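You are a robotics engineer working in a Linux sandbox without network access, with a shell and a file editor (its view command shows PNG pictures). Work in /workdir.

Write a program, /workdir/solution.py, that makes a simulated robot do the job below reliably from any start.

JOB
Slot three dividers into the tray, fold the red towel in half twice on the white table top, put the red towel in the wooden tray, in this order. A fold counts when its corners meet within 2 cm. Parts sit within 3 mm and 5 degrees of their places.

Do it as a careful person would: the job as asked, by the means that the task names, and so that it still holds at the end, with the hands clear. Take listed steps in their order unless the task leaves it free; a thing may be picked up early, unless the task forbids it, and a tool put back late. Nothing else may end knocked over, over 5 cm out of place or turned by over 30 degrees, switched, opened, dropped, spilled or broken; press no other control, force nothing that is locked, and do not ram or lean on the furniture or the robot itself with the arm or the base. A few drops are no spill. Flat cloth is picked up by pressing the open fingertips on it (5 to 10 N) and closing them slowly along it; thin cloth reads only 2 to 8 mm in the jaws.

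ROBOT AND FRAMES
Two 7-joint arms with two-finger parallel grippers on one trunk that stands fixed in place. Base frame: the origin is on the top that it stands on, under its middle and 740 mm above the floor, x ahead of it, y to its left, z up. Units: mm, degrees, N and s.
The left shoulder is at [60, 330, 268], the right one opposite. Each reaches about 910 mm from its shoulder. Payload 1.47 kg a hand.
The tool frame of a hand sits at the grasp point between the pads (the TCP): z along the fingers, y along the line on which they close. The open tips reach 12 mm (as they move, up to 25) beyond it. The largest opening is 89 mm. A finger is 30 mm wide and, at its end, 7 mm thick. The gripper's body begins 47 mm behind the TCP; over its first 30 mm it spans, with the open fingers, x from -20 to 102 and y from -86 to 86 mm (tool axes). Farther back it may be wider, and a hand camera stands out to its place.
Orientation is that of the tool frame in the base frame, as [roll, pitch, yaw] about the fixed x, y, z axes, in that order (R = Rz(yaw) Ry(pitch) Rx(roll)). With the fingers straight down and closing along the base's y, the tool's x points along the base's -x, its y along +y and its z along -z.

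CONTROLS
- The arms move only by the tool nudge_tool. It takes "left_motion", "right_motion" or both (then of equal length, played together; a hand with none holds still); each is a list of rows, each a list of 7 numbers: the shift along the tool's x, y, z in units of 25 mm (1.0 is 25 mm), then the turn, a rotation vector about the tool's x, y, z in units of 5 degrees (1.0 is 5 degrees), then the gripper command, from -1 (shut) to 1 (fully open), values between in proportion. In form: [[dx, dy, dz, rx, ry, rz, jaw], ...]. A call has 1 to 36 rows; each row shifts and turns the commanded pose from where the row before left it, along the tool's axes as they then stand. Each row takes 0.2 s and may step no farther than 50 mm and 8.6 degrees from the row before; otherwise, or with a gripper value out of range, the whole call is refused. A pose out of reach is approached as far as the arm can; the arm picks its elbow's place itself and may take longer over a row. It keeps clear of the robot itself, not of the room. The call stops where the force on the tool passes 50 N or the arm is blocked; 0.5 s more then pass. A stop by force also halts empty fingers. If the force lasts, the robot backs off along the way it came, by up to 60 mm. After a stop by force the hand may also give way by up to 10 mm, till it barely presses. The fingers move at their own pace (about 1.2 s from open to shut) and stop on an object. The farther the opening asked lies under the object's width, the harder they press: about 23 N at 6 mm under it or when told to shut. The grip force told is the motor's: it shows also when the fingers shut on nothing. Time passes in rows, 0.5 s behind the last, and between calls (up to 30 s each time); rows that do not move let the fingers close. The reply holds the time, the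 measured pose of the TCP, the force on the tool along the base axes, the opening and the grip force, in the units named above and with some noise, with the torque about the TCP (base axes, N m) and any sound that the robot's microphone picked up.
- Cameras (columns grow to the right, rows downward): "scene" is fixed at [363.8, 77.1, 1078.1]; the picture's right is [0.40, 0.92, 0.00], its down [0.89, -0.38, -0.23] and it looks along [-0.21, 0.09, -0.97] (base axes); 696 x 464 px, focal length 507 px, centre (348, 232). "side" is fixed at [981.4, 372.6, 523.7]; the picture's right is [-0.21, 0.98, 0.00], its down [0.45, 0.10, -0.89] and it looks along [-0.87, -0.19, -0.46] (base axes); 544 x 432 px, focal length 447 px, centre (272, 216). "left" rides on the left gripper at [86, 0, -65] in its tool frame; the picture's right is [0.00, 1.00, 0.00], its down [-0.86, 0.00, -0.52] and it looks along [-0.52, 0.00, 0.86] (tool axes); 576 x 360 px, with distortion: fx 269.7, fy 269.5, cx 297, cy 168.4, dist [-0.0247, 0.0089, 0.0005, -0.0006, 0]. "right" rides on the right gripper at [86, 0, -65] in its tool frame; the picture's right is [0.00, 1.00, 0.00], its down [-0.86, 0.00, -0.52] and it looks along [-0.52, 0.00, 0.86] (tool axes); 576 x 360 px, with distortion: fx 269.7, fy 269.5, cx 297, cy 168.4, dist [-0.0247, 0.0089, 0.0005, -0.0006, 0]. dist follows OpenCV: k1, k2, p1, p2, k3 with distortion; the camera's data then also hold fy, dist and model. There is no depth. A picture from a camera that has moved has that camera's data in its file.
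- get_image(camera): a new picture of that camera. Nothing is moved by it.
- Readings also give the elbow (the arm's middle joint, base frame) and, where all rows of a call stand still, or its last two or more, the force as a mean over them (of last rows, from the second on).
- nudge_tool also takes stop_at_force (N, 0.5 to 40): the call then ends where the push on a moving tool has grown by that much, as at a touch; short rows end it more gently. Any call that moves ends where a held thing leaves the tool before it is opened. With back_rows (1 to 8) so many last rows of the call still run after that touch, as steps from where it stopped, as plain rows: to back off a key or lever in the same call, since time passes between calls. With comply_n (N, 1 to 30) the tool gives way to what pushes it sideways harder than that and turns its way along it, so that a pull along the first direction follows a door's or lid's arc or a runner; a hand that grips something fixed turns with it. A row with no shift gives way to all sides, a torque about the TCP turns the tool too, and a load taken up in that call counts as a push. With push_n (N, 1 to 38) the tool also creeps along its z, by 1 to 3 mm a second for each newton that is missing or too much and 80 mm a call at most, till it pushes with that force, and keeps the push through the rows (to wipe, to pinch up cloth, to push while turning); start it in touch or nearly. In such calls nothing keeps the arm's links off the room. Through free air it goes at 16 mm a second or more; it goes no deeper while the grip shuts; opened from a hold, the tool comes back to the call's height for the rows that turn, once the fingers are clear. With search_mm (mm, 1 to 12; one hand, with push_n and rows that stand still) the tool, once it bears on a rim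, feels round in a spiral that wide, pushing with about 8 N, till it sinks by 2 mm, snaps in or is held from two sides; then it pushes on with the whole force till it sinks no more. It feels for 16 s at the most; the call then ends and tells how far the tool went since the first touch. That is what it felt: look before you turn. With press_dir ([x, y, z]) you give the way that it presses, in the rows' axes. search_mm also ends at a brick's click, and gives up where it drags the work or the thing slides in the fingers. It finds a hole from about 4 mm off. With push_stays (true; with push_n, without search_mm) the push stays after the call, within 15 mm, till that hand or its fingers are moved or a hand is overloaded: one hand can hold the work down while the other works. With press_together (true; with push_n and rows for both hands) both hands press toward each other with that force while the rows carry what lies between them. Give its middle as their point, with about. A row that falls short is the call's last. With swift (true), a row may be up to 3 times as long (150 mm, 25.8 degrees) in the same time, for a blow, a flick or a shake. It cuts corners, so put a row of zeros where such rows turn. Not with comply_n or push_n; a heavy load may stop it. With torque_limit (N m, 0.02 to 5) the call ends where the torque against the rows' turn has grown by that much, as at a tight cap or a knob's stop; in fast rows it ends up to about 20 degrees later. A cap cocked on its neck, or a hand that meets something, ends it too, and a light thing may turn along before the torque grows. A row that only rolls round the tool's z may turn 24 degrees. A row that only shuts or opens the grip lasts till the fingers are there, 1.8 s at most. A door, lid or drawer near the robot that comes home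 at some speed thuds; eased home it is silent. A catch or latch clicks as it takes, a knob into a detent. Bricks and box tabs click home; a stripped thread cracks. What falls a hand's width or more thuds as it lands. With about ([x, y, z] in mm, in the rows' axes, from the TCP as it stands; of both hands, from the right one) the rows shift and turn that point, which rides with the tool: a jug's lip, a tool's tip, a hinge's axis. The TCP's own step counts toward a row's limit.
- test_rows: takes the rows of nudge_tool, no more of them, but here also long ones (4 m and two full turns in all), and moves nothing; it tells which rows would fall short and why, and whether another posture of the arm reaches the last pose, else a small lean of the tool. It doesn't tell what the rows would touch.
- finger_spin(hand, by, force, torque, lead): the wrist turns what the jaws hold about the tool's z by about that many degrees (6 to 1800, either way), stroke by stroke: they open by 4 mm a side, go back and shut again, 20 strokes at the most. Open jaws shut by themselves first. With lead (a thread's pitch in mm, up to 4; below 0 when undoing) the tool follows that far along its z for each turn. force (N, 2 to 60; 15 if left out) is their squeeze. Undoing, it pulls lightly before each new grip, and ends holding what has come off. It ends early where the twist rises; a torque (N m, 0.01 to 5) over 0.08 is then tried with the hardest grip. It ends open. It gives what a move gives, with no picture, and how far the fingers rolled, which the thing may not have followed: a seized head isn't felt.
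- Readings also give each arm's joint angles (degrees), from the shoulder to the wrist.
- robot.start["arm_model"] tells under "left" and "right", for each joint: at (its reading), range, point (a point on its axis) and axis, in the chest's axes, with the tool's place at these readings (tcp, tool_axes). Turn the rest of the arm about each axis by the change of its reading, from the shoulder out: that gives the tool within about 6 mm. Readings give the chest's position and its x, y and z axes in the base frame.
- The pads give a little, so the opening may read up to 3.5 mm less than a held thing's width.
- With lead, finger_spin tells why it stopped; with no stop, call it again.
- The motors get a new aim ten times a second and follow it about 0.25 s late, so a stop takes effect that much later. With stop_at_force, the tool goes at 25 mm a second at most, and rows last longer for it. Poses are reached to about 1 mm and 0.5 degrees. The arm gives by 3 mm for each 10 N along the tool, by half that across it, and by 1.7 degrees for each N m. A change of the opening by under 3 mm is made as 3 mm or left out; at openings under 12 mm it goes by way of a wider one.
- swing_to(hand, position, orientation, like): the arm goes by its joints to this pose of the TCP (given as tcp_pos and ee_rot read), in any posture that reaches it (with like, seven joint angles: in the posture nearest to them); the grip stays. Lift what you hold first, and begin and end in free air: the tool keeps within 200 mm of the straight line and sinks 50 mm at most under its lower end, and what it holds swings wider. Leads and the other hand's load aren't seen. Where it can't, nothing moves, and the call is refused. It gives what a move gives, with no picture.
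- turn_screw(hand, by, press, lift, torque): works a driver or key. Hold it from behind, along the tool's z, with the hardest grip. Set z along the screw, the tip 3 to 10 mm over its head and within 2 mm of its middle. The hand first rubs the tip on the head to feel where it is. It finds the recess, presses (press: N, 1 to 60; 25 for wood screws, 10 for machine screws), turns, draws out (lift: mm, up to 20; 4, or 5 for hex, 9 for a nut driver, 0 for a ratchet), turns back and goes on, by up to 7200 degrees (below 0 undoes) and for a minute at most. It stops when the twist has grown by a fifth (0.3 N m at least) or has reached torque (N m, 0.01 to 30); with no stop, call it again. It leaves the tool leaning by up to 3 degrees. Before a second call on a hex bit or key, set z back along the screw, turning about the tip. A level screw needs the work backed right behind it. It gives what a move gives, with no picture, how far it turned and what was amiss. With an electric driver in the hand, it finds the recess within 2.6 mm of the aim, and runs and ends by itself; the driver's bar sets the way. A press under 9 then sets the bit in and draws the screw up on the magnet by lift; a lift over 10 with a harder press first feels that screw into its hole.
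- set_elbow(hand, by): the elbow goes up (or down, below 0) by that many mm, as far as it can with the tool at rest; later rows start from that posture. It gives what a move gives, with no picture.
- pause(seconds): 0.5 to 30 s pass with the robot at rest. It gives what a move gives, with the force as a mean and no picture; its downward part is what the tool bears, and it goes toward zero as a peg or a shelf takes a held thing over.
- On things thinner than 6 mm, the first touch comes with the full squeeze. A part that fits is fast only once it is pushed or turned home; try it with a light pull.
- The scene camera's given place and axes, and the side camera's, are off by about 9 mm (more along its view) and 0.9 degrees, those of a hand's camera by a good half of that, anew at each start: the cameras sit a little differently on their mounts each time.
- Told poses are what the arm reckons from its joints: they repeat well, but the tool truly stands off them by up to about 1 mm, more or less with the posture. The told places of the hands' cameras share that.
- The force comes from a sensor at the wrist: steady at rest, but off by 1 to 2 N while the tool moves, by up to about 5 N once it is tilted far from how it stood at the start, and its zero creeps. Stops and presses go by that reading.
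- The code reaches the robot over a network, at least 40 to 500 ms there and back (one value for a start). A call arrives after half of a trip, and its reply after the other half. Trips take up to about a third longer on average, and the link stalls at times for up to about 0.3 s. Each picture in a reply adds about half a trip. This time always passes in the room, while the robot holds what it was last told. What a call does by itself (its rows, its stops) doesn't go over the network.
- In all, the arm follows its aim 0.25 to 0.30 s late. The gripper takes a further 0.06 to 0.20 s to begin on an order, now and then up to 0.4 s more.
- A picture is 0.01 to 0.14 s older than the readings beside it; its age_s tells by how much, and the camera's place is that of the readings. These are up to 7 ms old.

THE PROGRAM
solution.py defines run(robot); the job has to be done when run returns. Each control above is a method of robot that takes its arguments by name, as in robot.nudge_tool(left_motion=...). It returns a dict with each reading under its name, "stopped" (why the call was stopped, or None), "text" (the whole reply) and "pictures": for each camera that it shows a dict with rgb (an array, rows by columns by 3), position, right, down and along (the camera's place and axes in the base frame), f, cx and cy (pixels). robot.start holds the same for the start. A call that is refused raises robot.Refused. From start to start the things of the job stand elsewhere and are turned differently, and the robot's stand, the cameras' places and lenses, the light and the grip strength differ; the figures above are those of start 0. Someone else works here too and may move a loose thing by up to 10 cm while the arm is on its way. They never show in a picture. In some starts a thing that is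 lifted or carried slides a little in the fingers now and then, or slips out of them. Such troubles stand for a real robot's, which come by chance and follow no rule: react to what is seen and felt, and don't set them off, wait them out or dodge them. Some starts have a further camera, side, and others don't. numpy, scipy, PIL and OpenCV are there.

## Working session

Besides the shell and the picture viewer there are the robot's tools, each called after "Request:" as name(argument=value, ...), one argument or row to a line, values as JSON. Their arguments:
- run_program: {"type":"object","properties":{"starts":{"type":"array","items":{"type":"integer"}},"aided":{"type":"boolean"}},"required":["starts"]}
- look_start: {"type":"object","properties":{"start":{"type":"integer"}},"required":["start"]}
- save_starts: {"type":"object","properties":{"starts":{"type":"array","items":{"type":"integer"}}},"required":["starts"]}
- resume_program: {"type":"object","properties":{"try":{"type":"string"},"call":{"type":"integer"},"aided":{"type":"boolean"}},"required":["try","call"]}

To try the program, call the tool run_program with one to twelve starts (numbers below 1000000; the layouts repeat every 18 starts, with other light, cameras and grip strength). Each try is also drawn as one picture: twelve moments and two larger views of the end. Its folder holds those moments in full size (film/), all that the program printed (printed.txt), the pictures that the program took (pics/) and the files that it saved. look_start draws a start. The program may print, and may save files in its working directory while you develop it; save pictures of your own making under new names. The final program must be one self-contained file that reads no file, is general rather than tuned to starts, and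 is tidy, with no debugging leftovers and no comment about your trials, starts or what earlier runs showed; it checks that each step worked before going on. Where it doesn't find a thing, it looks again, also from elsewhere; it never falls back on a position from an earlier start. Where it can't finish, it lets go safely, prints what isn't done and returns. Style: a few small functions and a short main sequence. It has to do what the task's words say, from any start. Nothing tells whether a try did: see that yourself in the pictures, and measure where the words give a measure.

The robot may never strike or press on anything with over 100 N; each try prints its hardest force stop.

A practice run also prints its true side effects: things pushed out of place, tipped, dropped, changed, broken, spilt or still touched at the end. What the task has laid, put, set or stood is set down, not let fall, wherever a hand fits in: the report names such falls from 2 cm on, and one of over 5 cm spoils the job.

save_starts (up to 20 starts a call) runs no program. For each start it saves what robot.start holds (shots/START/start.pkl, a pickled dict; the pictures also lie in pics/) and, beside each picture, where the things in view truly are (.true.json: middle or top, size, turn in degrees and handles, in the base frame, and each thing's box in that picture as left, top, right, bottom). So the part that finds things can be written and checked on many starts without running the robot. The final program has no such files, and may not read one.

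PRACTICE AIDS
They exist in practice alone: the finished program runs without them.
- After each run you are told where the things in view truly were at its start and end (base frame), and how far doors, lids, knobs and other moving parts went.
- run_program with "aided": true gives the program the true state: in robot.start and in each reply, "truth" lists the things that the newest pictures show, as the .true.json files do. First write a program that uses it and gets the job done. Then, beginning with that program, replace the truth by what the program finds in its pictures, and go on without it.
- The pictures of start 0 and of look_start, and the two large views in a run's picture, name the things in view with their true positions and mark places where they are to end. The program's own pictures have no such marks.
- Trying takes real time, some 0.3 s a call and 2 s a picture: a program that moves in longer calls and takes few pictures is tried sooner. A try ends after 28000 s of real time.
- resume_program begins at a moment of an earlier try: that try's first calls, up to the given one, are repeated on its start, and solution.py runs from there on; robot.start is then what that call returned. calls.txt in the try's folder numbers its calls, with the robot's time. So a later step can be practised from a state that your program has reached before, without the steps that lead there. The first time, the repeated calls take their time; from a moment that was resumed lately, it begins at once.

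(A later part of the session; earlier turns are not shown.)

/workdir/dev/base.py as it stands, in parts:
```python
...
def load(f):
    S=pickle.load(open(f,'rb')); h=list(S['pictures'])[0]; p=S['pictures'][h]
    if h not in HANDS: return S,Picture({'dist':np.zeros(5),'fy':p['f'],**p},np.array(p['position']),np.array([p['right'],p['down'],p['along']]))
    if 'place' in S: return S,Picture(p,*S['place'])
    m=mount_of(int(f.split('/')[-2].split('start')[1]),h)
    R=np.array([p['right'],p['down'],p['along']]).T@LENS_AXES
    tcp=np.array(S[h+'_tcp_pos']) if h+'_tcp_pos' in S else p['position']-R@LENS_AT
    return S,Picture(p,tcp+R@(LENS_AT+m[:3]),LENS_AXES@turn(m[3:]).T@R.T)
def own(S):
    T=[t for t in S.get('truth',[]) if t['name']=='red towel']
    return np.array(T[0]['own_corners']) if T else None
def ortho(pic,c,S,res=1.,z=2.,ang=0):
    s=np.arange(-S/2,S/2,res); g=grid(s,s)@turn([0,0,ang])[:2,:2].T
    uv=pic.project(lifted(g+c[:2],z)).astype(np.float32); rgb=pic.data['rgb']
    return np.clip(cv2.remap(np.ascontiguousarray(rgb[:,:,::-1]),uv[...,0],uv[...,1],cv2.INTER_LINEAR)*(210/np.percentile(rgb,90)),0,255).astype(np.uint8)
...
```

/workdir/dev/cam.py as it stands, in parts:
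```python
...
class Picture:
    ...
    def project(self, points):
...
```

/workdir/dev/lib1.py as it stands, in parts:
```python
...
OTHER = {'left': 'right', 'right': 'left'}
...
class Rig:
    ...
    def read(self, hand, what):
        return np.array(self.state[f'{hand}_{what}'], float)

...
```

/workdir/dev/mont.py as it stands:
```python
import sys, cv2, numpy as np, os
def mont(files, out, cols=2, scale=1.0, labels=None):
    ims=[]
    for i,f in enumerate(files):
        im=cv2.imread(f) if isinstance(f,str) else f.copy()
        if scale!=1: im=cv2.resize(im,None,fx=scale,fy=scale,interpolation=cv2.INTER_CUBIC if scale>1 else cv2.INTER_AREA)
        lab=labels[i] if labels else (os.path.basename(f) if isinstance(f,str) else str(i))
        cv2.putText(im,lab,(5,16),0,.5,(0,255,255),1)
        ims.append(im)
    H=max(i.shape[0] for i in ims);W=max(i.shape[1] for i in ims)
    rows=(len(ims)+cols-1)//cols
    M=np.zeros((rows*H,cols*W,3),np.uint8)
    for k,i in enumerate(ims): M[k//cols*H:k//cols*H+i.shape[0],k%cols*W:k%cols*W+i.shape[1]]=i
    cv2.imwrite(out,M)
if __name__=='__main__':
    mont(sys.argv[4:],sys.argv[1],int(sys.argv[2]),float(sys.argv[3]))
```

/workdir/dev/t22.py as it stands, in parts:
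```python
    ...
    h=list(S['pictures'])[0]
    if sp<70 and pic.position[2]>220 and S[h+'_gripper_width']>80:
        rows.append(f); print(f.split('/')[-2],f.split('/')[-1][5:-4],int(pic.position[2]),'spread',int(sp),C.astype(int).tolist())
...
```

```bash
cd /workdir; cat dev/div.py; cat dev/base.py dev/ed.py dev/sv.py dev/tl.sh
```

```text
# ---------------------------------------------------------------- handling the dividers
# `side` is 1 where the tray stands on the left and -1 where it stands on the right.
CARRY = 200.    # height at which a divider clears all things, even if it hangs askew


def lookouts(rig, side):
    """Pictures from high up that cover the table between them."""
    near, far = HANDS[::side]
    for hand, x, y in ((near, 390, -40), (near, 380, 330), (near, 330, 620), (near, 520, 100), (far, 390, -330)):
        rig.stand_clear(OTHER[hand])
        yield rig.look(hand, [x, y * side], 450)


def find_tray(rig):
    for x in (400, 330, 480):
        for hand in HANDS:
            tray = see_tray(rig.look(hand, [x, 480 * SIDE[hand]], 500))
            if tray:
                return see_tray(rig.look(hand, tray.middle + [0, 60 * SIDE[hand]], 420, 90 * SIDE[hand])) or tray
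    raise Setback('the tray is not in view')


def inspect_tray(rig, tray):
    """The tray as it stands now, the dividers that are seated in it by their slots, and the picture."""
    side = int(np.sign(tray.middle[1]))
    for height in (330, 450, 330, 330):
        above = in_slot(tray, SLOTS[1]).middle + in_slot(tray, 0).axes @ [60, 0, 0]
        pic = rig.look(HANDS[::side][0], above, height, 90 * side)
        seen = see_tray(pic, tray)
        if seen and np.linalg.norm(seen.middle - tray.middle) < 25:
            return seen, {slot: in_slot(seen, slot) for slot in SLOTS if is_seated(pic, in_slot(seen, slot))}, pic
        tray = seen or find_tray(rig)
    raise Setback('the tray is not in view')


def pose_for(hold, middle, axes):
    """The tool's pose that holds a divider that way; `axes` are the divider's length, the way between the fingers and the way along them."""
    return pose_of(hold.hand, middle + axes @ [hold.offset, 0, -20 if hold.by_edges else -25], axes @ turn([0, hold.pitch, 0]))


def best_grasp(side, divider):
    """How to take a divider, and the tool's pose for it: by its edges if it lies flat, else by its faces."""
    by_edges, found = abs(divider.axes[2, 1]) > .7, []
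    hands, down = HANDS[::-side if by_edges else side], divider.axes[:, 1 if by_edges else 2]
    for (offset, pitch), hand, way in product(((30, 0), (60, 0), (80, -20)), hands, (1, -1)):
        x, z, hold = divider.axes[:, 0] * way, down * -np.sign(down[2]), Hold(hand, offset, pitch, by_edges)
        pose = pose_for(hold, divider.middle, np.c_[x, np.cross(z, x), z])
        wrist, camera = backed(pose, 180)[:2], pose[:2] + 105 * x[:2]
        own, twist = wrist - SHOULDER[hand], abs(wrap(pose[3] - bearing(wrist - SHOULDER[hand])))
        room = min(0, np.hypot(*own) - 215, 700 - np.hypot(*own), np.linalg.norm(wrist - SHOULDER[OTHER[hand]]) - 148, 2 * (145 - twist),
                   np.hypot(*wrist) - 140, max(wrist[0] - 65, wrist[1] * SIDE[hand]),
                   *[np.linalg.norm(point - post) - 105 for post in (0, *SHOULDER.values()) for point in (camera, pose[:2])])
        found.append((hands.index(hand) + offset / 100 - pitch / 10 + twist / 1000 - room, hold, pose))
    return min(found, key=lambda grasp: grasp[0])[1:]


def locate_divider(rig, side, patch, seated):
    """Look at a divider from right above it, and from both sides too if it doesn't stand upright."""
    near, far = HANDS[::side]
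    hand = near if np.linalg.norm(patch[0] - SHOULDER[near]) < 720 else far
    rig.stand_clear(OTHER[hand])

    def view(across):
        ahead = wrap(heading, 180) if np.linalg.norm(spot - SHOULDER[hand]) > 300 else heading_near(heading, bearing(spot - SHOULDER[hand]))
        return rig.look(hand, spot + quadrant(ahead) @ [30, across], 260, ahead, 20)

    for _ in range(3):
        spot, heading, _ = patch
        pic = view(0)
        patch = spot_divider(pic, spot, 260, seated, .004) or spot_divider(pic, spot, 260, seated)
        need(patch, 'a divider was lost from view')
        if np.linalg.norm(patch[0] - spot) < 12 and abs(wrap(patch[1] - heading, 180)) < 15:
            break
    spot, heading, width = patch
    if width < 25:
        return fit_divider([pic], np.r_[spot, 29], attitude(heading), (14, 7, 3, 2), [.02, .05, 3, 9, 3, .05, .1])
    pics = [pic, view(70), view(-70)]
    fits = [fit_divider(pics, pic.hit(pic.project(np.r_[spot, 30]), z)[0], attitude(heading, 0, roll), (22, 12, 6, 3, 2), [.02] * 6 + [9])
            for z in (5, 30, 55) for roll in (-45, 0, 45, 90)]
    return max(fits, key=lambda fit: fit.share)


def backed(pose, distance):
    return np.r_[pose[:3] - distance * attitude(*pose[3:])[:, 2], pose[3:]]


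def bring(rig, hand, *poses, arc=False):
    for pose in poses:
        need(rig.move({hand: pose}, 35, arc) and rig.holds(hand), 'a divider slipped or was out of reach')


def hand_over(rig, hold):
    """Pass a divider to the other hand, which takes it by its faces at the free end."""
    giver, taken = hold.hand, Hold(OTHER[hold.hand], 62, 0, False)
    rig.park(taken.hand)
    pose = pose_for(hold, np.array([310, 0, 150]), attitude(180, 0, 45 * hold.by_edges * SIDE[giver]))
    bring(rig, giver, [300, 0, CARRY, rig.pose(giver)[3], hold.pitch], pose)
    for _ in range(3):
        held = held_divider(rig.picture(giver), rig.read(giver, 'tcp_pos'), rig.axes(giver), hold)
        log('to hand over', held.middle, angles_of(held.axes), held.share); dv(rig) #D
        x, z = -held.axes[:, 0], held.axes[:, 2] * -np.sign(held.axes[2, 2])
        pose = pose_for(taken, held.middle, np.c_[x, np.cross(z, x), z])
        rig.grip({taken.hand: 50})
        rig.swing(taken.hand, backed(pose, 80) + [40, 0, 0, 0, 0, 0])
        rig.move({taken.hand: backed(pose, 60)})
        if rig.move({taken.hand: pose}, 15, stop_at_force=8):
            rig.grip({taken.hand: 0})
        show(rig, 'handed') #D
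        if rig.holds(taken.hand):
            withdraw(rig, giver, 70 if hold.by_edges else 40)
            return taken
        withdraw(rig, taken.hand, 50)
        need(rig.holds(giver), 'a divider slipped')
    raise Setback('a divider was missed by the other hand')


def withdraw(rig, hand, opening):
    """Open a hand and take it away from the other one."""
    rig.grip({hand: opening})
    rig.move({hand: backed(rig.pose(hand), 70)}, 25)
    rig.move({hand: [300, 160 * SIDE[hand], 300, rig.pose(hand)[3]]})
    rig.stand_clear(hand)


def fetch_divider(rig, side, pic, seated):
    """Get a divider that isn't seated into the hand on the tray's side, upright and held by its faces."""
    near, far = HANDS[::side]
    patches = (spot_divider(pic, pic.hit([[297, 168]], 30)[0, :2], 460, seated) for pic in chain([pic], lookouts(rig, side)))
    patch = next(filter(None, patches), None)
    need(patch, 'no further divider is in view')
    divider = locate_divider(rig, side, patch, seated)
    hold, pose = best_grasp(side, divider)
    hand, width, opening = (hold.hand, 47, 64) if hold.by_edges else (hold.hand, 6, 26)
    log('divider', divider.middle, divider.share, hold, pose); dv(rig) #D
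    rig.stand_clear(OTHER[hand])
    rig.jaw[hand] = opening
    rig.swing(hand, backed(pose, 90))
    need(rig.move({hand: backed(pose, 40)}, 25), 'a divider is out of reach')
    rig.move({hand: backed(pose, -3 * hold.by_edges)}, 5 if hold.by_edges else 12, stop_at_force=3 if hold.by_edges else 6)
    if hold.by_edges:
        rig.move({hand: backed(rig.pose(hand), 3)})
    rig.grip({hand: 0})
    show(rig, 'gripped') #D
    if abs(rig.read(hand, 'gripper_width') - width) > 4:
        rig.grip({hand: opening})
    rig.shift(hand, CARRY, 20)
    need(rig.holds(hand), 'a divider was missed')
    while hold.by_edges or hold.pitch or hold.hand == far:
        hold = hand_over(rig, hold)
    return hold


def insert_divider(rig, hold, tray, slot):
    """Lower the held divider into a slot; where it lands on a rim or rib, lift it, look again and try a little to the side."""
    hand, side, lever = hold.hand, SIDE[hold.hand], 0
    if rig.pose(hand)[1] * side < 200:
        bring(rig, hand, [360, 220 * side, CARRY, 10 * side], arc=True)
    for along, across in ((0, 0), (0, 0), (1.5, 0), (0, 1.7), (0, -1.7), (3, 0), (1.5, 3), (1.5, -3)):
        for _ in range(3):
            place, known = in_slot(tray, slot), tray
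            rig.swing(hand, [*(place.middle[:2] + 30 * place.axes[:2, 0]), CARRY, bearing(place.axes[:, 0]), 10])
            need(rig.holds(hand), 'a divider slipped')
            pic = rig.picture(hand)
            tray = see_tray(pic, known)
            need(tray, 'the tray was lost from view')
            if np.linalg.norm(tray.middle - known.middle) < 10:
                break
        tcp, axes, place = rig.read(hand, 'tcp_pos'), rig.axes(hand), in_slot(tray, slot)
        held = held_divider(pic, tcp, axes, hold)
        log('held', axes.T @ (held.middle - tcp), Rotation.from_matrix(axes.T @ held.axes).as_rotvec(degrees=True), held.share, 'place', place.middle); dv(rig, hand) #D
        need(held.share > .5 and (tcp - held.middle) @ held.axes[:, 2] > -41 and abs(held.axes[:, 0] @ axes[:, 2]) < .25, 'a divider slid in the fingers')
        back = place.axes @ held.axes.T
        seat = place.middle + place.axes @ [-1.2 - along * np.sign(lever), across, 0] + back @ (tcp - held.middle)
        above, below = (pose_of(hand, seat + [0, 0, z], back @ axes) for z in (44, -4))
        bring(rig, hand, above, above)
        log('above', rig.pose(hand) - above) #D
        before = rig.read(hand, 'wrist_torque')
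        rig.move({hand: below}, 4, stop_at_force=10)
        lever = (rig.read(hand, 'wrist_torque') - before) @ place.axes[:, 1]
        show(rig, 'down %.1f lever %.2f' % (rig.pose(hand)[2] - seat[2], lever)) #D
        if rig.pose(hand)[2] < seat[2] + 8 or not rig.holds(hand):
            return rig.grip({hand: 22})
        rig.move({hand: above}, 15)
    raise Setback('a divider did not go into its slot')


def set_down(rig, hand, tray):
    """Stand a held divider on the tray's free floor, or else lower it to the table's middle, and let go."""
    if SIDE[hand] * tray.middle[1] > 0 and rig.read(hand, 'gripper_width') < 10:
        heading = heading_near(tray.heading, 0)
        pose = [*(tray.middle - 55 * unit(tray.heading) + 35 * unit(heading)), CARRY, heading]
    else:
        pose = [320, 120 * np.sign(tray.middle[1]), CARRY, -40 * SIDE[hand]]
    rig.shift(hand, CARRY)
    rig.swing(hand, pose)
    if rig.holds(hand):
        rig.shift(hand, 20, 5, stop_at_force=6)
        show(rig, 'set down') #D
        rig.grip({hand: rig.read(hand, 'gripper_width') + 20})


def slot_dividers(rig, tray):
    """Fill the tray's slots; gives the tray as it stands then."""
    side = int(np.sign(tray.middle[1]))
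    for _ in range(14):
        for hand in HANDS:
            if rig.pose(hand)[2] < 140:
                rig.shift(hand, 150, 20)
        rig.stand_clear(HANDS[::side][1])
        tray, seated, pic = inspect_tray(rig, tray)
        if len(seated) == len(SLOTS):
            return tray
        try:
            hold = fetch_divider(rig, side, pic, list(seated.values()))
            insert_divider(rig, hold, tray, next(slot for slot in SLOTS if slot not in seated))
        except Setback as setback:
            log('SETBACK', setback, rig.state['t'], _C[0]) #D
            for hand in rig.holders():
                set_down(rig, hand, tray)
    raise Setback('the dividers are not all in their slots')
import sys,pickle,glob,time,os
sys.path.insert(0,'/workdir/dev')
exec(''.join(open(f'/workdir/dev/{n}.py').read() for n in ('lib1','cam','tv','dv')))
LOG=[]
def log(*a): LOG.append(' '.join(map(str,a)))
from mont import mont
np.set_printoptions(precision=1,suppress=True,linewidth=200)
_M={}
def mount_of(st,h):
    if (st,h) not in _M: _M[st,h]=find_mount([pickle.load(open(f'/workdir/shots/{st}/start.pkl','rb'))['pictures'][h]])[0]
    return _M[st,h]
def load(f):
    S=pickle.load(open(f,'rb')); h=list(S['pictures'])[0]; p=S['pictures'][h]
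    if h not in HANDS: return S,Picture({'dist':np.zeros(5),'fy':p['f'],**p},np.array(p['position']),np.array([p['right'],p['down'],p['along']]))
    if 'place' in S: return S,Picture(p,*S['place'])
    m=mount_of(int(f.split('/')[-2].split('start')[1]),h)
    R=np.array([p['right'],p['down'],p['along']]).T@LENS_AXES
    tcp=np.array(S[h+'_tcp_pos']) if h+'_tcp_pos' in S else p['position']-R@LENS_AT
    return S,Picture(p,tcp+R@(LENS_AT+m[:3]),LENS_AXES@turn(m[3:]).T@R.T)
def own(S):
    T=[t for t in S.get('truth',[]) if t['name']=='red towel']
    return np.array(T[0]['own_corners']) if T else None
def ortho(pic,c,S,res=1.,z=2.,ang=0):
    s=np.arange(-S/2,S/2,res); g=grid(s,s)@turn([0,0,ang])[:2,:2].T
    uv=pic.project(lifted(g+c[:2],z)).astype(np.float32); rgb=pic.data['rgb']
    return np.clip(cv2.remap(np.ascontiguousarray(rgb[:,:,::-1]),uv[...,0],uv[...,1],cv2.INTER_LINEAR)*(210/np.percentile(rgb,90)),0,255).astype(np.uint8)
def files(runs,pats):
    return [f for r in runs.split(',') for d in sorted(glob.glob('/workdir/runs/'+r)) for f in sorted(glob.glob(d+'/snap_*')) if any(p in f.split('/')[-1] for p in pats.split(','))]
class Ed:
    def __init__(s,n): s.f=f'/workdir/dev/{n}.py'; s.s=open(s.f).read()
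    def rep(s,a,b):
        assert s.s.count(a)==1,(s.s.count(a),a); s.s=s.s.replace(a,b)
    def between(s,a,b,new):
        i=s.s.index(a); j=s.s.index(b,i) if b else len(s.s); s.s=s.s[:i]+new+s.s[j:]
    def save(s): open(s.f,'w').write(s.s)
# raw snaps: sv.py runs cols pats scale
exec(open('/workdir/dev/base.py').read())
cols=int(sys.argv[2]); sc=float(sys.argv[4]) if len(sys.argv)>4 else 1
ims=[];labs=[]
for f in files(sys.argv[1],sys.argv[3]):
    s,pic=load(f); C=own(s); im=pic.data['rgb'][:,:,::-1]; k=sc*(.78 if 'scene' in f else 1)
    im=cv2.resize(np.clip(im*(200/np.percentile(im,90)),0,255).astype(np.uint8),None,fx=k,fy=k,interpolation=cv2.INTER_AREA)
    if C is not None:
        for i,(u,v) in enumerate((pic.project(C)*k).clip(-999,2999).astype(int).tolist()):
            cv2.circle(im,(u,v),2,(0,255,0),-1); cv2.putText(im,str(i),(u+5,v),0,.5,(255,0,0),1)
    ims.append(im); labs.append(f.split('/')[-2].split('_start')[1]+' '+f.split('/')[-1][5:-4])
mont(ims,'/workdir/view/a.png',cols,1,labs)
#!/bin/bash
# towel log
for d in /workdir/runs/$1; do echo == $(basename $d); sed -n '/^DIVIDERS\|^ATTEMPT\|^RESUMED/,$p' $d/log.txt | grep -vE "takelowest|^stripe|S air|S pinched|${2:-zzzz}" | sed -e 's/array//g; s/F\[[^]]*\]//g; s/  */ /g; s/\([0-9]\.[0-9][0-9]\)[0-9]*/\1/g; s/, /,/g' | sed "s, t [0-9.]* call, c,; s,| [lr] \[ *320.-*480.400[^w]*w[0-9.]*,," | cut -c1-${3:-150}; done
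```

```bash
cd /workdir/dev; nproc; ./tl.sh '108_start[125]' 'genexpr|^lowest|^tray|^rim|^seated| P |File|raise|\^|Traceback|^seeming|frontend' 190 | head -150
```

```text
2
== 108_start1
DIVIDERS 150.0 96
ATTEMPT 1 150.0 96
 T #20 findtowel c 102 ([[95,-208,1],[210,-229,1],[315,-55,1],[97,13,1]],0.31,61.0,'spread',267)
 S heap c 107  | r [220 -91 52 57 0 0] w0.0 
 S heap c 110  | r [219 -90 42 56 0 0] w0.0 
 S closed c 115  | r [221 -89 27 56 1 0] w10.6 
length 425.06
length 531.58
prelook Corner(point=([ 395.8,-243. ]),inward=167.61,name=3,flaw=0.63,gap=4.27)
 T #34 takecorner c 171 ([[195,124,70],[394,-44,2],[158,-408,1],[386,-234,1]],0.54,86.0,'spread',537)
corner Corner(point=([ 385.8,-234.2]),inward=167.16,name=3,flaw=0.61,gap=1.70)
 S closed c 176 | l [196 120 76 85 0 0] w1.5 | r [ 353 -217 27 -147 0 0] w4.2 
 S taut 376 c 184 | l [350 38 400 85 0 0] w1.5 | r [ 351 -338 400 -85 0 0] w3.0 
 T #35 takecorner c 193 ([[184,17,32],[228,14,1],[423,-265,1],[190,-290,46]],0.59,75.0,'spread',370)
corner Corner(point=([ 420.9,-264. ]),inward=163.38,name=2,flaw=0.68,gap=0.0)
 S closed c 198 | l [ 389 -248 27 28 0 -1] w4.6 | r [ 195 -314 85 -85 0 0] w3.0 
names {'left': 2,'right': 3} 199
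 S taut 282 c 203 | l [350 -9 480 85 0 0] w2.3 | r [ 350 -290 481 85 0 0] w3.0 
 T #36 curtain c 206 ([[518,-307,54],[548,8,58],[573,4,427],[535,-313,424]],0.09,457.0,'spread',488)
 T #37 firstfold c 215 ([[468,-307,5],[482,4,1],[210,3,3],[130,-288,1]],0.81,26.0,'spread',457)
front 515.0 -0.15
ends {'left': ([289.7,-19. ]),'right': ([ 289.3,-288. ])} -0.08 314.00
 S closed c 223 | l [296 -22 27 90 0 0] w2.3 | r [ 295 -288 27 -90 0 0] w0.0 
SETBACK the long edges were not caught 403.5 224
 T #38 setback c 225 ([[453,-320,1],[461,3,1],[250,12,8],[142,-274,1]],0.71,33.0,'spread',422)
ATTEMPT 1.1 403.5 225
length 393.61
length 523.10
prelook Corner(point=([386.5,-58.5]),inward=-172.21,name=3,flaw=1.43,gap=5.65)
 T #52 takecorner c 283 ([[142,-401,1],[408,-227,3],[196,125,76],[381,-63,1]],0.55,89.0,'spread',534)
corner Corner(point=([ 408. ,-224.5]),inward=169.60,name=1,flaw=0.68,gap=1.14)
 S closed c 288 | l [196 114 76 85 0 0] w1.9 | r [ 374 -207 27 -145 0 0] w2.7 
 S taut 358 c 293 | l [350 29 400 85 0 0] w1.9 | r [ 350 -329 400 -85 0 0] w2.7 
REFUSED left [ 333.6 -210. 155.4 0. 15. 0. ]
SHORT 550.3 left hand out of reach,approached as far as the arm can: row 4 (row 4: the arm would meet the other arm; short by 15.0 mm and 0.0 degrees)
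 T #53 takecorner c 304 ([[411,-240,1],[185,-286,42],[215,23,3],[195,32,1]],0.52,77.0,'spread',347)
corner Corner(point=([ 412.7,-240.1]),inward=167.07,name=0,flaw=0.49,gap=2.82)
 S closed c 309 | l [ 380 -225 27 32 0 -1] w4.9 | r [ 195 -305 85 -85 0 0] w2.7 
names {'left': 0,'right': 1} 310
 S taut 282 c 314 | l [350 -9 481 85 0 0] w2.3 | r [ 350 -291 479 85 0 0] w2.7 
 T #54 curtain c 317 ([[561,3,424],[535,-310,425],[520,-314,57],[554,0,56]],0.08,455.0,'spread',486)
 T #55 firstfold c 326 ([[239,2,7],[137,-255,1],[547,-316,1],[550,0,2]],0.85,30.0,'spread',485)
front 549.99 -0.16
ends {'left': ([339.8,-19. ]),'right': ([ 337.4,-286. ])} -0.51 312.01
STOP 621.5 stopped in row 12 (left hand): the held thing left the tool; the commanded pose is now the measured one
 S closed c 335 | l [338 -21 27 90 0 0] w2.3 | r [ 336 -285 27 -91 0 0] w2.3 
 S taut 277 c 339 | l [350 -12 270 85 0 0] w2.3 | r [ 349 -288 270 -85 -1 0] w2.3 
 T #56 double c 342 ([[499,12,28],[507,-309,24],[518,-314,22],[517,6,23]],0.05,241.0,'spread',326)
 T #57 secondfold c 351 ([[408,5,1],[399,-317,1],[408,-321,2],[416,2,3]],0.51,19.0,'spread',326)
rect [ 309.9 -153.6] -1.57 [208.5 322.2] 0.98
 S closed c 358 | l [376 -34 28 0 -10 1] w8.7 | r [219 -21 28 180 0 -1] w12.9 
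 S again c 362 | l [376 -37 28 -1 -10 1] w8.7 | r [218 -24 28 180 0 -1] w13.3 
 S again c 366 | l [376 -39 28 -1 -10 1] w9.1 | r [218 -26 28 180 0 -1] w13.3 
 S again c 370 | l [375 -40 28 -1 -10 0] w9.1 | r [ 218 -27 28 -180 0 -1] w13.3 
 T #58 secondfold c 373 ([[390,-9,65],[417,-270,1],[431,-267,1],[395,2,76]],0.44,91.0,'spread',283)
behind 13.23
 T #59 secondfold c 377 ([[391,-88,55],[421,-198,1],[435,-195,1],[395,-77,66]],0.31,81.0,'spread',140)
 T #60 secondfold c 378 ([[391,-87,55],[421,-198,1],[435,-195,1],[395,-76,66]],0.31,81.0,'spread',141)
seen {'right': ([ 227.9,-227.8]),'left': ([ 431.8,-197.7])} bite 41.11
 T #61 seepacket c 388 ([[424,-175,22],[422,-204,1],[435,-202,1],[433,-196,16]],0.26,28.0,'spread',35)
packet [ 320.8 -132.1] 7.38 [213.6 160.9] 0.98 [ 435.1 -198.5] [ 6.9 16.8] 0.85
 T #62 seepacket c 396 ([[461,-259,7],[424,-208,1],[437,-206,1],[440,-202,3]],0.26,32.0,'spread',63)
packet [ 334.5 -191.3] 10.76 [212.4 180.5] 0.84 [ 459. -258.9] [-2.8 1.8] 0.62
FOLDED False 743.1 396
SETBACK its corners did not meet 743.1 396
 T #63 setback c 397 ([[461,-259,7],[424,-208,1],[437,-206,1],[440,-202,3]],0.26,32.0,'spread',63)
ATTEMPT 1.2 743.1 397
 try: f(robot)
 fold_and_stow(rig,tray)
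 packet,top = fold_towel(rig,side)
 names,first = take_edge(rig,side)
 take_up(rig,side)
<run_path>.Late

== 108_start2
DIVIDERS 131.7 77
ATTEMPT 1 131.7 77
 T #17 findtowel c 83 ([[94,-147,5],[196,-199,1],[335,-49,1],[130,-23,3]],0.25,69.0,'spread',260)
 S heap c 88  | r [219 -50 52 61 0 0] w2.8 
length 376.10
length 448.49
length 433.61
length 445.69
length 544.08
prelook Corner(point=([ 406.1,-203.1]),inward=176.95,name=3,flaw=0.85,gap=4.43)
 T #61 takecorner c 250 ([[195,133,85],[391,-69,2],[147,-400,1],[396,-201,1]],0.54,95.0,'spread',541)
corner Corner(point=([ 395.1,-201.3]),inward=175.78,name=3,flaw=0.65,gap=1.54)
 S closed c 255 | l [194 126 76 85 0 0] w1.6 | r [ 360 -189 26 -139 0 0] w2.8 
 S taut 370 c 262 | l [350 35 400 85 0 0] w1.6 | r [ 350 -335 400 -85 0 0] w2.8 
REFUSED left [ 333.6 -210. 155.4 0. 15. 0. ]
SHORT 484.4 left hand out of reach,approached as far as the arm can: row 4 (row 4: the arm would meet the other arm; short by 5.0 mm and 0.0 degrees)
 T #62 takecorner c 273 ([[225,23,28],[203,-11,1],[418,-304,1],[199,-288,51]],0.58,75.0,'spread',380)
corner Corner(point=([ 416.9,-301.9]),inward=154.71,name=2,flaw=0.65,gap=1.25)
 S closed c 278 | l [ 389 -280 27 20 0 0] w3.1 | r [ 195 -312 85 -85 0 0] w2.8 
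names {'left': 2,'right': 3} 279
 S taut 282 c 283 | l [351 -10 480 85 0 0] w3.1 | r [ 350 -291 480 85 0 0] w2.8 
 T #63 curtain c 286 ([[556,-308,57],[530,-7,60],[571,3,423],[530,-312,430]],0.09,454.0,'spread',480)
 T #64 firstfold c 295 ([[543,-319,5],[534,-19,1],[217,6,3],[120,-286,1]],0.88,22.0,'spread',492)
front 547.0 -0.11
ends {'left': ([329.5,-18. ]),'right': ([ 324.4,-287. ])} -1.08 314.05
 S closed c 303 | l [334 -20 26 89 0 0] w4.3 | r [ 330 -287 26 -91 0 0] w2.5 
 S taut 277 c 307 | l [349 -12 270 85 0 0] w2.5 | r [ 349 -288 271 -85 0 0] w2.5 
 T #65 double c 310 ([[546,-307,28],[510,-13,38],[505,12,24],[518,-310,25]],0.07,242.0,'spread',322)
 T #66 secondfold c 319 ([[409,-320,6],[401,-21,2],[410,7,1],[401,-317,1]],0.51,19.0,'spread',327)
rect [ 304.5 -152.5] -1.94 [217.4 323.3] 0.98
 S closed c 326 | l [368 -33 29 -1 -10 1] w12.1 | r [ 212 -21 27 -180 0 -1] w12.4 
 S again c 330 | l [367 -36 29 -1 -9 0] w11.5 | r [ 212 -25 27 -180 0 -1] w12.1 
 S again c 334 | l [367 -37 29 -1 -10 0] w12.4 | r [ 212 -25 27 -180 -1 -1] w11.5 
 S again c 338 | l [367 -39 29 -1 -9 0] w12.1 | r [ 211 -26 27 -180 0 -1] w10.8 
 T #67 secondfold c 341 ([[413,-287,6],[392,1,79],[398,36,2],[405,-287,1]],0.48,95.0,'spread',323)
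behind 43.89
SETBACK the lower layer was left behind 641.4 341
 T #68 setback c 342 ([[413,-287,6],[392,1,79],[398,36,2],[405,-287,1]],0.48,95.0,'spread',323)
ATTEMPT 1.1 641.4 342
 try: f(robot)
 fold_and_stow(rig,tray)
 packet,top = fold_towel(rig,side)
 names,first = take_edge(rig,side)
 take_up(rig,side)
<run_path>.Late

== 108_start5
DIVIDERS 160.8 84
ATTEMPT 1 160.8 84
 T #18 findtowel c 90 ([[197,-195,1],[283,-211,1],[407,-25,1],[284,44,1]],0.25,62.0,'spread',270)
 S heap c 95  | r [300 -70 52 47 0 0] w2.6 
length 362.39
length 441.84
length 447.05
length 526.93
prelook Corner(point=([ 411.1,-178.7]),inward=-176.67,name=3,flaw=0.74,gap=34.59)
 T #52 takecorner c 221 ([[197,131,68],[337,-40,3],[174,-391,1],[376,-162,1]],0.45,79.0,'spread',526)
corner Corner(point=([ 400.6,-160.2]),inward=-179.54,name=3,flaw=0.67,gap=14.95)
 S closed c 226 | l [196 118 76 85 0 0] w1.9 | r [ 356 -152 27 -135 0 0] w2.6 
 S taut 358 c 231 | l [350 30 400 85 0 0] w1.9 | r [ 350 -329 399 -85 0 0] w2.6 
REFUSED left [ 333.6 -210. 155.4 0. 15. 0. ]
SHORT 482.1 left hand out of reach,approached as far as the arm can: row 4 (row 4: the arm would meet the other arm; short by 18.0 mm and 0.0 degrees)
 T #53 takecorner c 242 ([[200,25,5],[211,-47,1],[398,-248,6],[183,-285,44]],0.43,77.0,'spread',337)
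corner Corner(point=([ 396.9,-248. ]),inward=166.77,name=2,flaw=0.59,gap=0.0)
 S closed c 247 | l [ 364 -232 26 32 0 0] w2.9 | r [ 195 -305 85 -85 1 0] w2.6 
names {'left': 2,'right': 3} 248
 S taut 276 c 251 | l [350 -12 480 85 0 0] w2.9 | r [ 350 -288 479 85 0 0] w2.6 
 T #54 curtain c 254 ([[525,-313,56],[560,-5,59],[571,-2,426],[551,-310,421]],0.08,458.0,'spread',485)
 T #55 firstfold c 263 ([[549,-325,1],[500,-7,1],[186,0,17],[163,-306,1]],0.88,33.0,'spread',487)
front 535.0 -0.19
ends {'left': ([332.2,-24. ]),'right': ([ 328.8,-295. ])} -0.70 316.02
 S closed c 271 | l [337 -26 26 89 0 0] w2.9 | r [ 334 -294 26 -91 0 0] w2.9 
 S taut 283 c 276 | l [350 -9 270 85 0 0] w2.9 | r [ 350 -290 271 -85 0 0] w2.6 
 T #56 double c 279 ([[521,-315,25],[509,4,40],[505,12,25],[522,-300,33]],0.05,242.0,'spread',327)
```

```bash
cd /workdir/dev; python sv.py '108_start[25]' 4 'curtain,firstfold,double,secondfold' 0.75; ls ../runs | tail -15
```

```text
105_start10
106_start10
107_start10
108_start0
108_start1
108_start12
108_start13
108_start16
108_start17
108_start2
108_start3
108_start4
108_start5
108_start8
108_start9
```

View /workdir/view/a.png

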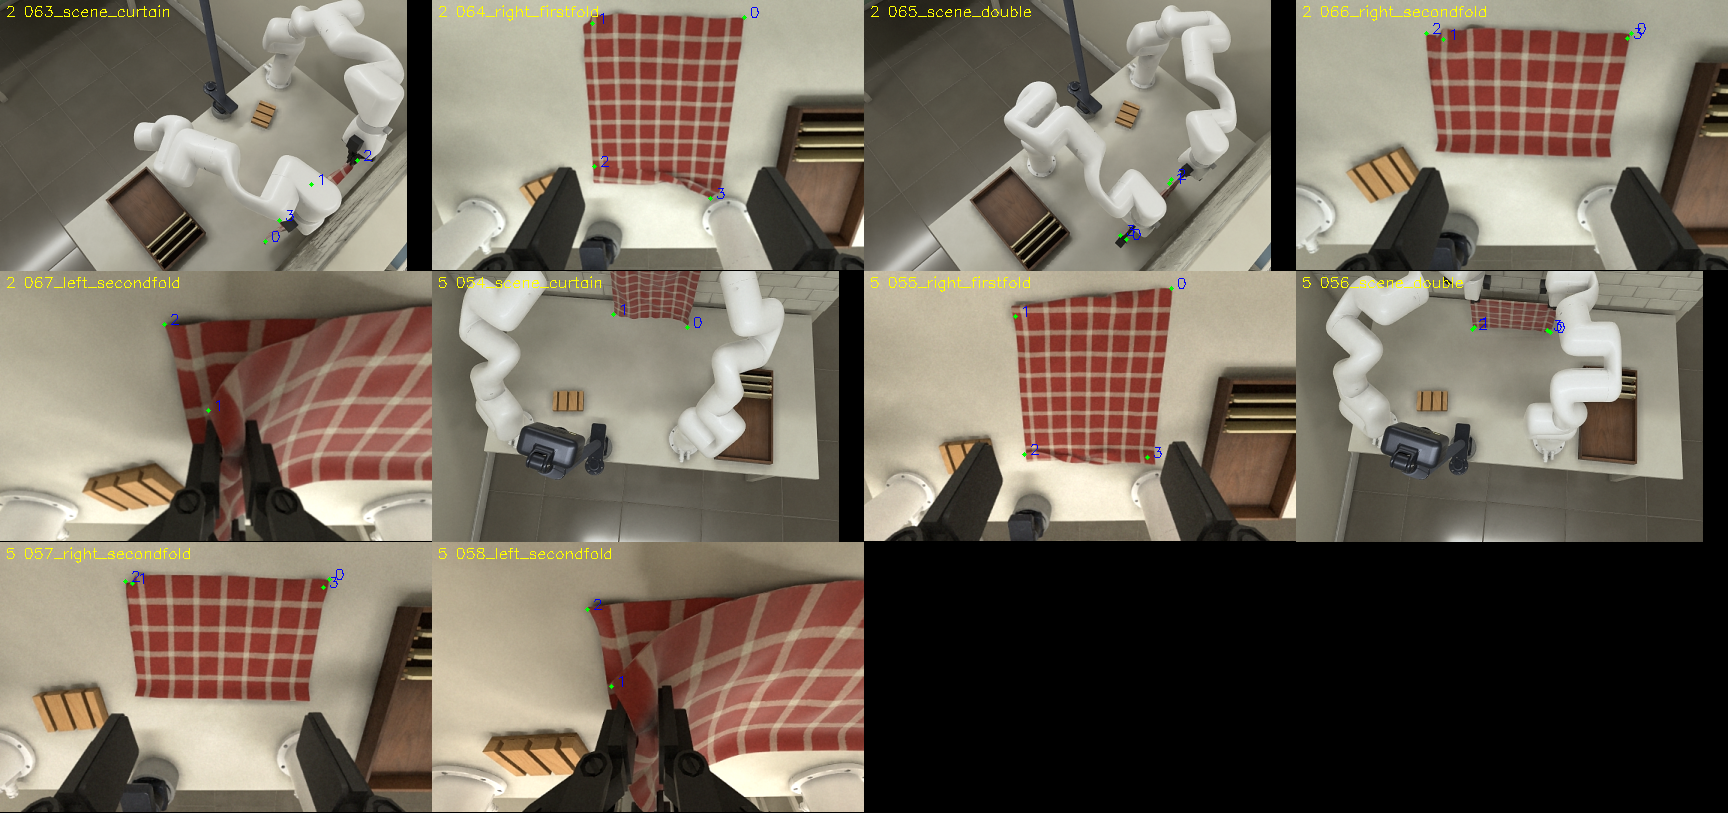

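```bash
cd /workdir/dev; cat > t40.py <<'E'
exec(open('/workdir/dev/base.py').read())
ims=[];labs=[]
for d in sorted(glob.glob('/workdir/runs/108*')):
    fs=sorted(glob.glob(d+'/snap_*findtowel*'))
    if not fs: continue
    S,pic=load(fs[0]); C=own(S); c=C.mean(0)
    im=ortho(pic,c,420,1.)
    for i,p in enumerate(C):
        u,v=(p[:2]-c[:2]+210).astype(int)[::-1].tolist()
        cv2.circle(im,(u,v),2,(0,255,0),-1); cv2.putText(im,f'{i} {int(p[0])},{int(p[1])},{int(p[2])}',(u-30,v-6),0,.4,(255,0,0),1)
    ims.append(im); labs.append(d.split('start')[1])
mont(ims,'/workdir/view/a.png',4,1,labs)
E
python t40.py; grep -h "^length" ../runs/108*/log.txt | wc -l; for d in ../runs/108*; do echo $(basename $d) $(grep "^length\|^prelook\|^ATT" $d/log.txt | cut -c1-10 | sed 's/length //; s/prelook.*/P/; s/ATT.*/|/'); done
```

```text
41
108_start0 | 295 542 | 532 P |
108_start1 | 425 531 P | 393 523 P |
108_start12 | 404 530 P 396 459
108_start13 | 373 532 P 397 477 527 |
108_start16 | 366 439 439 528 | 528 P |
108_start17 |
108_start2 | 376 448 433 445 544 P |
108_start3 | 438 514 P 481 473
108_start4 | | | |
108_start5 | 362 441 447 526 P |
108_start8 | 232 534 P 391 521 |
108_start9 | 322 533 | 520 P |
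```

View /workdir/view/a.png

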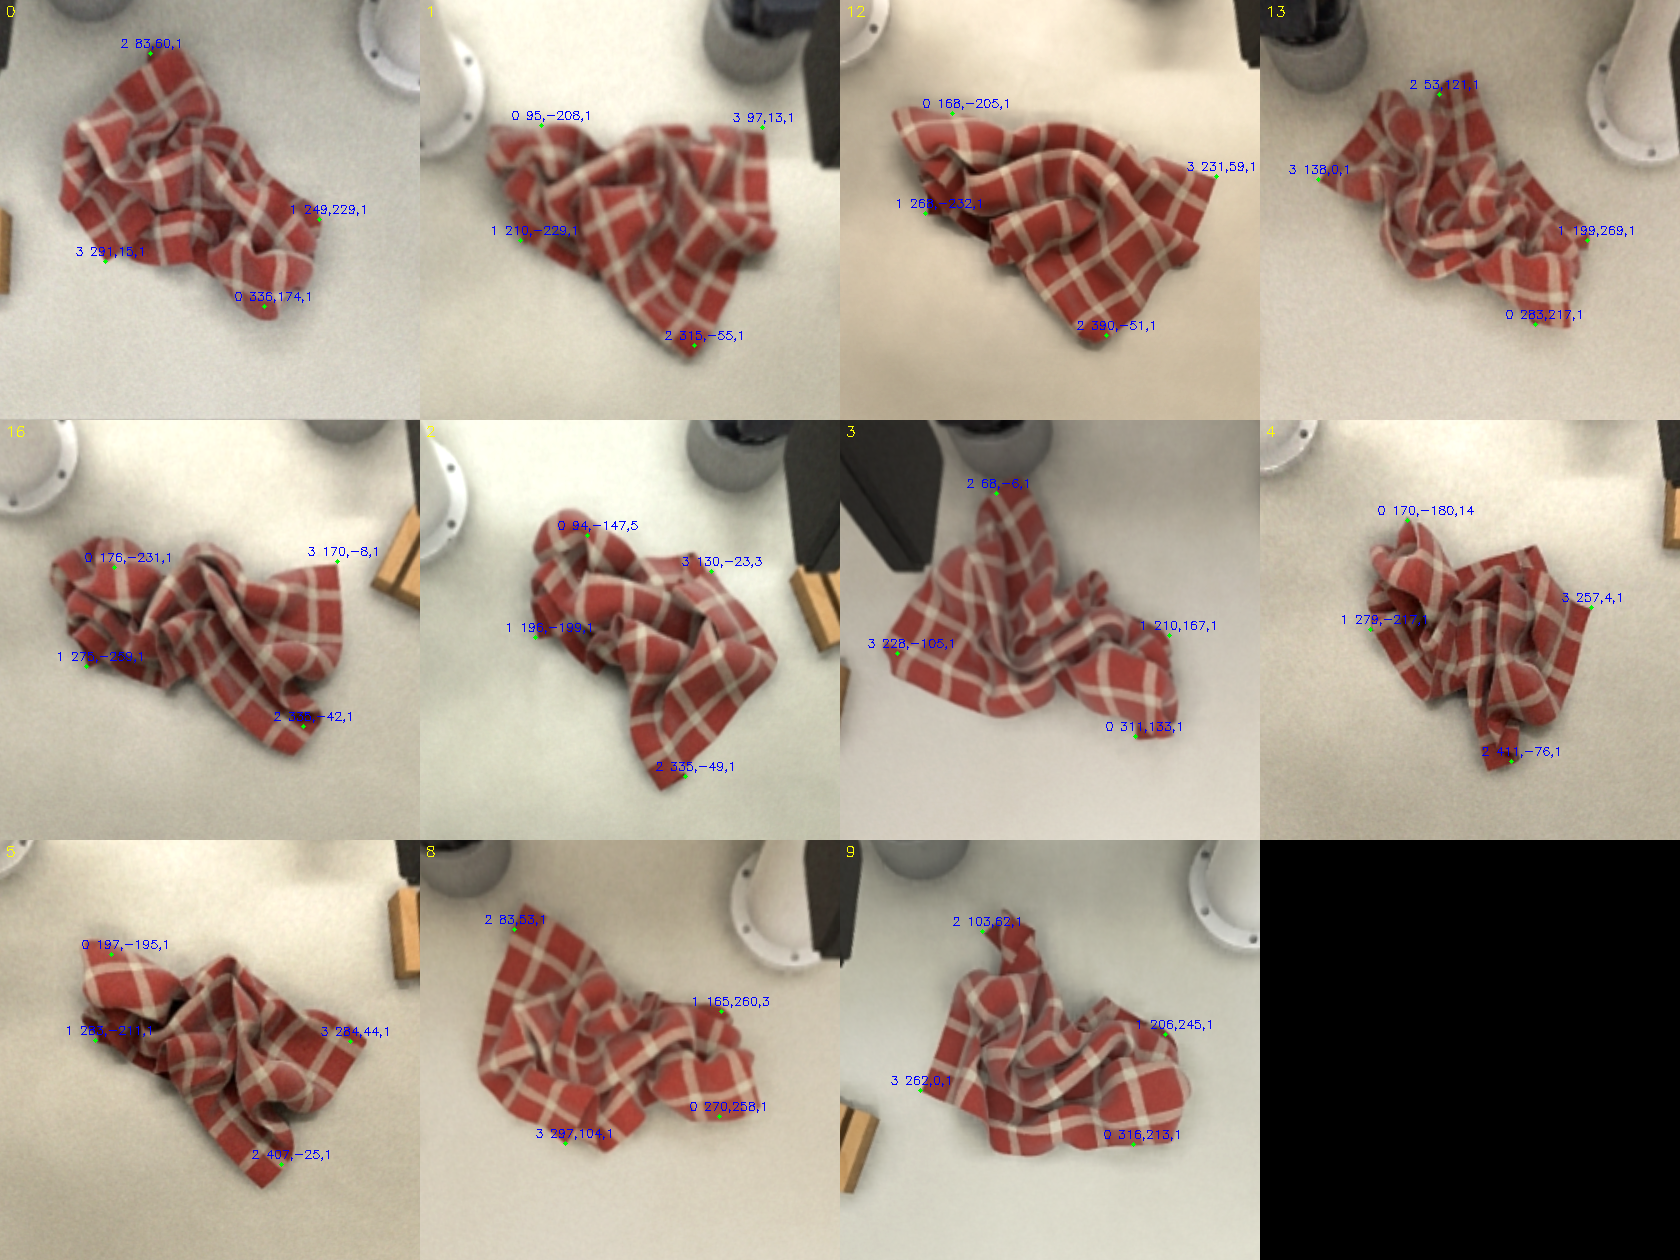

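```bash
cd /workdir/dev; cat > t41.py <<'E'
exec(open('/workdir/dev/base.py').read())
ims=[];labs=[]
for st in (2,5,16):
    fs=sorted(glob.glob(f'/workdir/runs/108_start{st}/snap_*takelowest*'))
    last=None
    for f in fs:
        S,pic=load(f); h=list(S['pictures'])[0]
        if h==last: continue
        last=h
        C=own(S); im=np.clip(pic.data['rgb'][:,:,::-1]*(200/np.percentile(pic.data['rgb'],90)),0,255).astype(np.uint8)
        im=np.ascontiguousarray(im[::-1,::-1])
        if C is not None:
            print(st,f[-30:],C.astype(int).tolist(), S[OTHER[h]+'_gripper_width'])
            for i,(u,v) in enumerate(pic.project(C).clip(-999,2999).astype(int).tolist()):
                u,v=575-u,359-v
                cv2.circle(im,(u,v),2,(0,255,0),-1); cv2.putText(im,str(i),(u+5,v),0,.5,(255,0,0),1)
        ims.append(im[:,130:430]); labs.append(f'{st} '+f.split('/')[-1][5:8])
mont(ims,'/workdir/view/a.png',5,1,labs)
E
python t41.py
```

```text
2 2/snap_018_left_takelowest.pkl [[338, -2, 325], [332, -39, 317], [373, -24, 538], [309, -28, 536]] 2.5
2 /snap_025_right_takelowest.pkl [[314, -77, 695], [317, -101, 682], [231, -117, 269], [242, -112, 272]] 1.9
2 2/snap_035_left_takelowest.pkl [[309, -155, 251], [257, -125, 254], [305, -25, 651], [347, -72, 662]] 2.8
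2 /snap_045_right_takelowest.pkl [[316, -81, 680], [365, -103, 634], [344, -74, 236], [283, -81, 256]] 3.1
2 2/snap_055_left_takelowest.pkl [[267, -64, 148], [295, -17, 277], [319, -59, 695], [260, -34, 381]] 1.9
5 5/snap_019_left_takelowest.pkl [[305, -28, 324], [314, -45, 321], [331, -3, 558], [318, -7, 564]] 2.6
5 /snap_029_right_takelowest.pkl [[315, -78, 700], [315, -81, 695], [235, -132, 285], [263, -113, 285]] 2.9
5 5/snap_039_left_takelowest.pkl [[314, -120, 236], [278, -134, 237], [310, 10, 566], [328, 1, 550]] 3.2
5 /snap_046_right_takelowest.pkl [[316, -81, 698], [350, -57, 387], [334, -15, 154], [330, -36, 284]] 1.9
16 6/snap_018_left_takelowest.pkl [[259, -78, 313], [287, -62, 315], [395, 3, 579], [307, -23, 562]] 2.5
16 /snap_028_right_takelowest.pkl [[324, -90, 698], [310, -69, 696], [230, -31, 272], [277, -19, 289]] 2.8
16 6/snap_038_left_takelowest.pkl [[317, -91, 245], [297, -138, 248], [328, -17, 560], [319, -9, 571]] 3.1
16 /snap_048_right_takelowest.pkl [[314, -74, 699], [334, -18, 394], [305, -70, 149], [255, -115, 275]] 1.7
16 6/snap_057_left_takelowest.pkl [[259, -25, 160], [353, -37, 290], [315, -65, 699], [258, -34, 383]] 1.7
```

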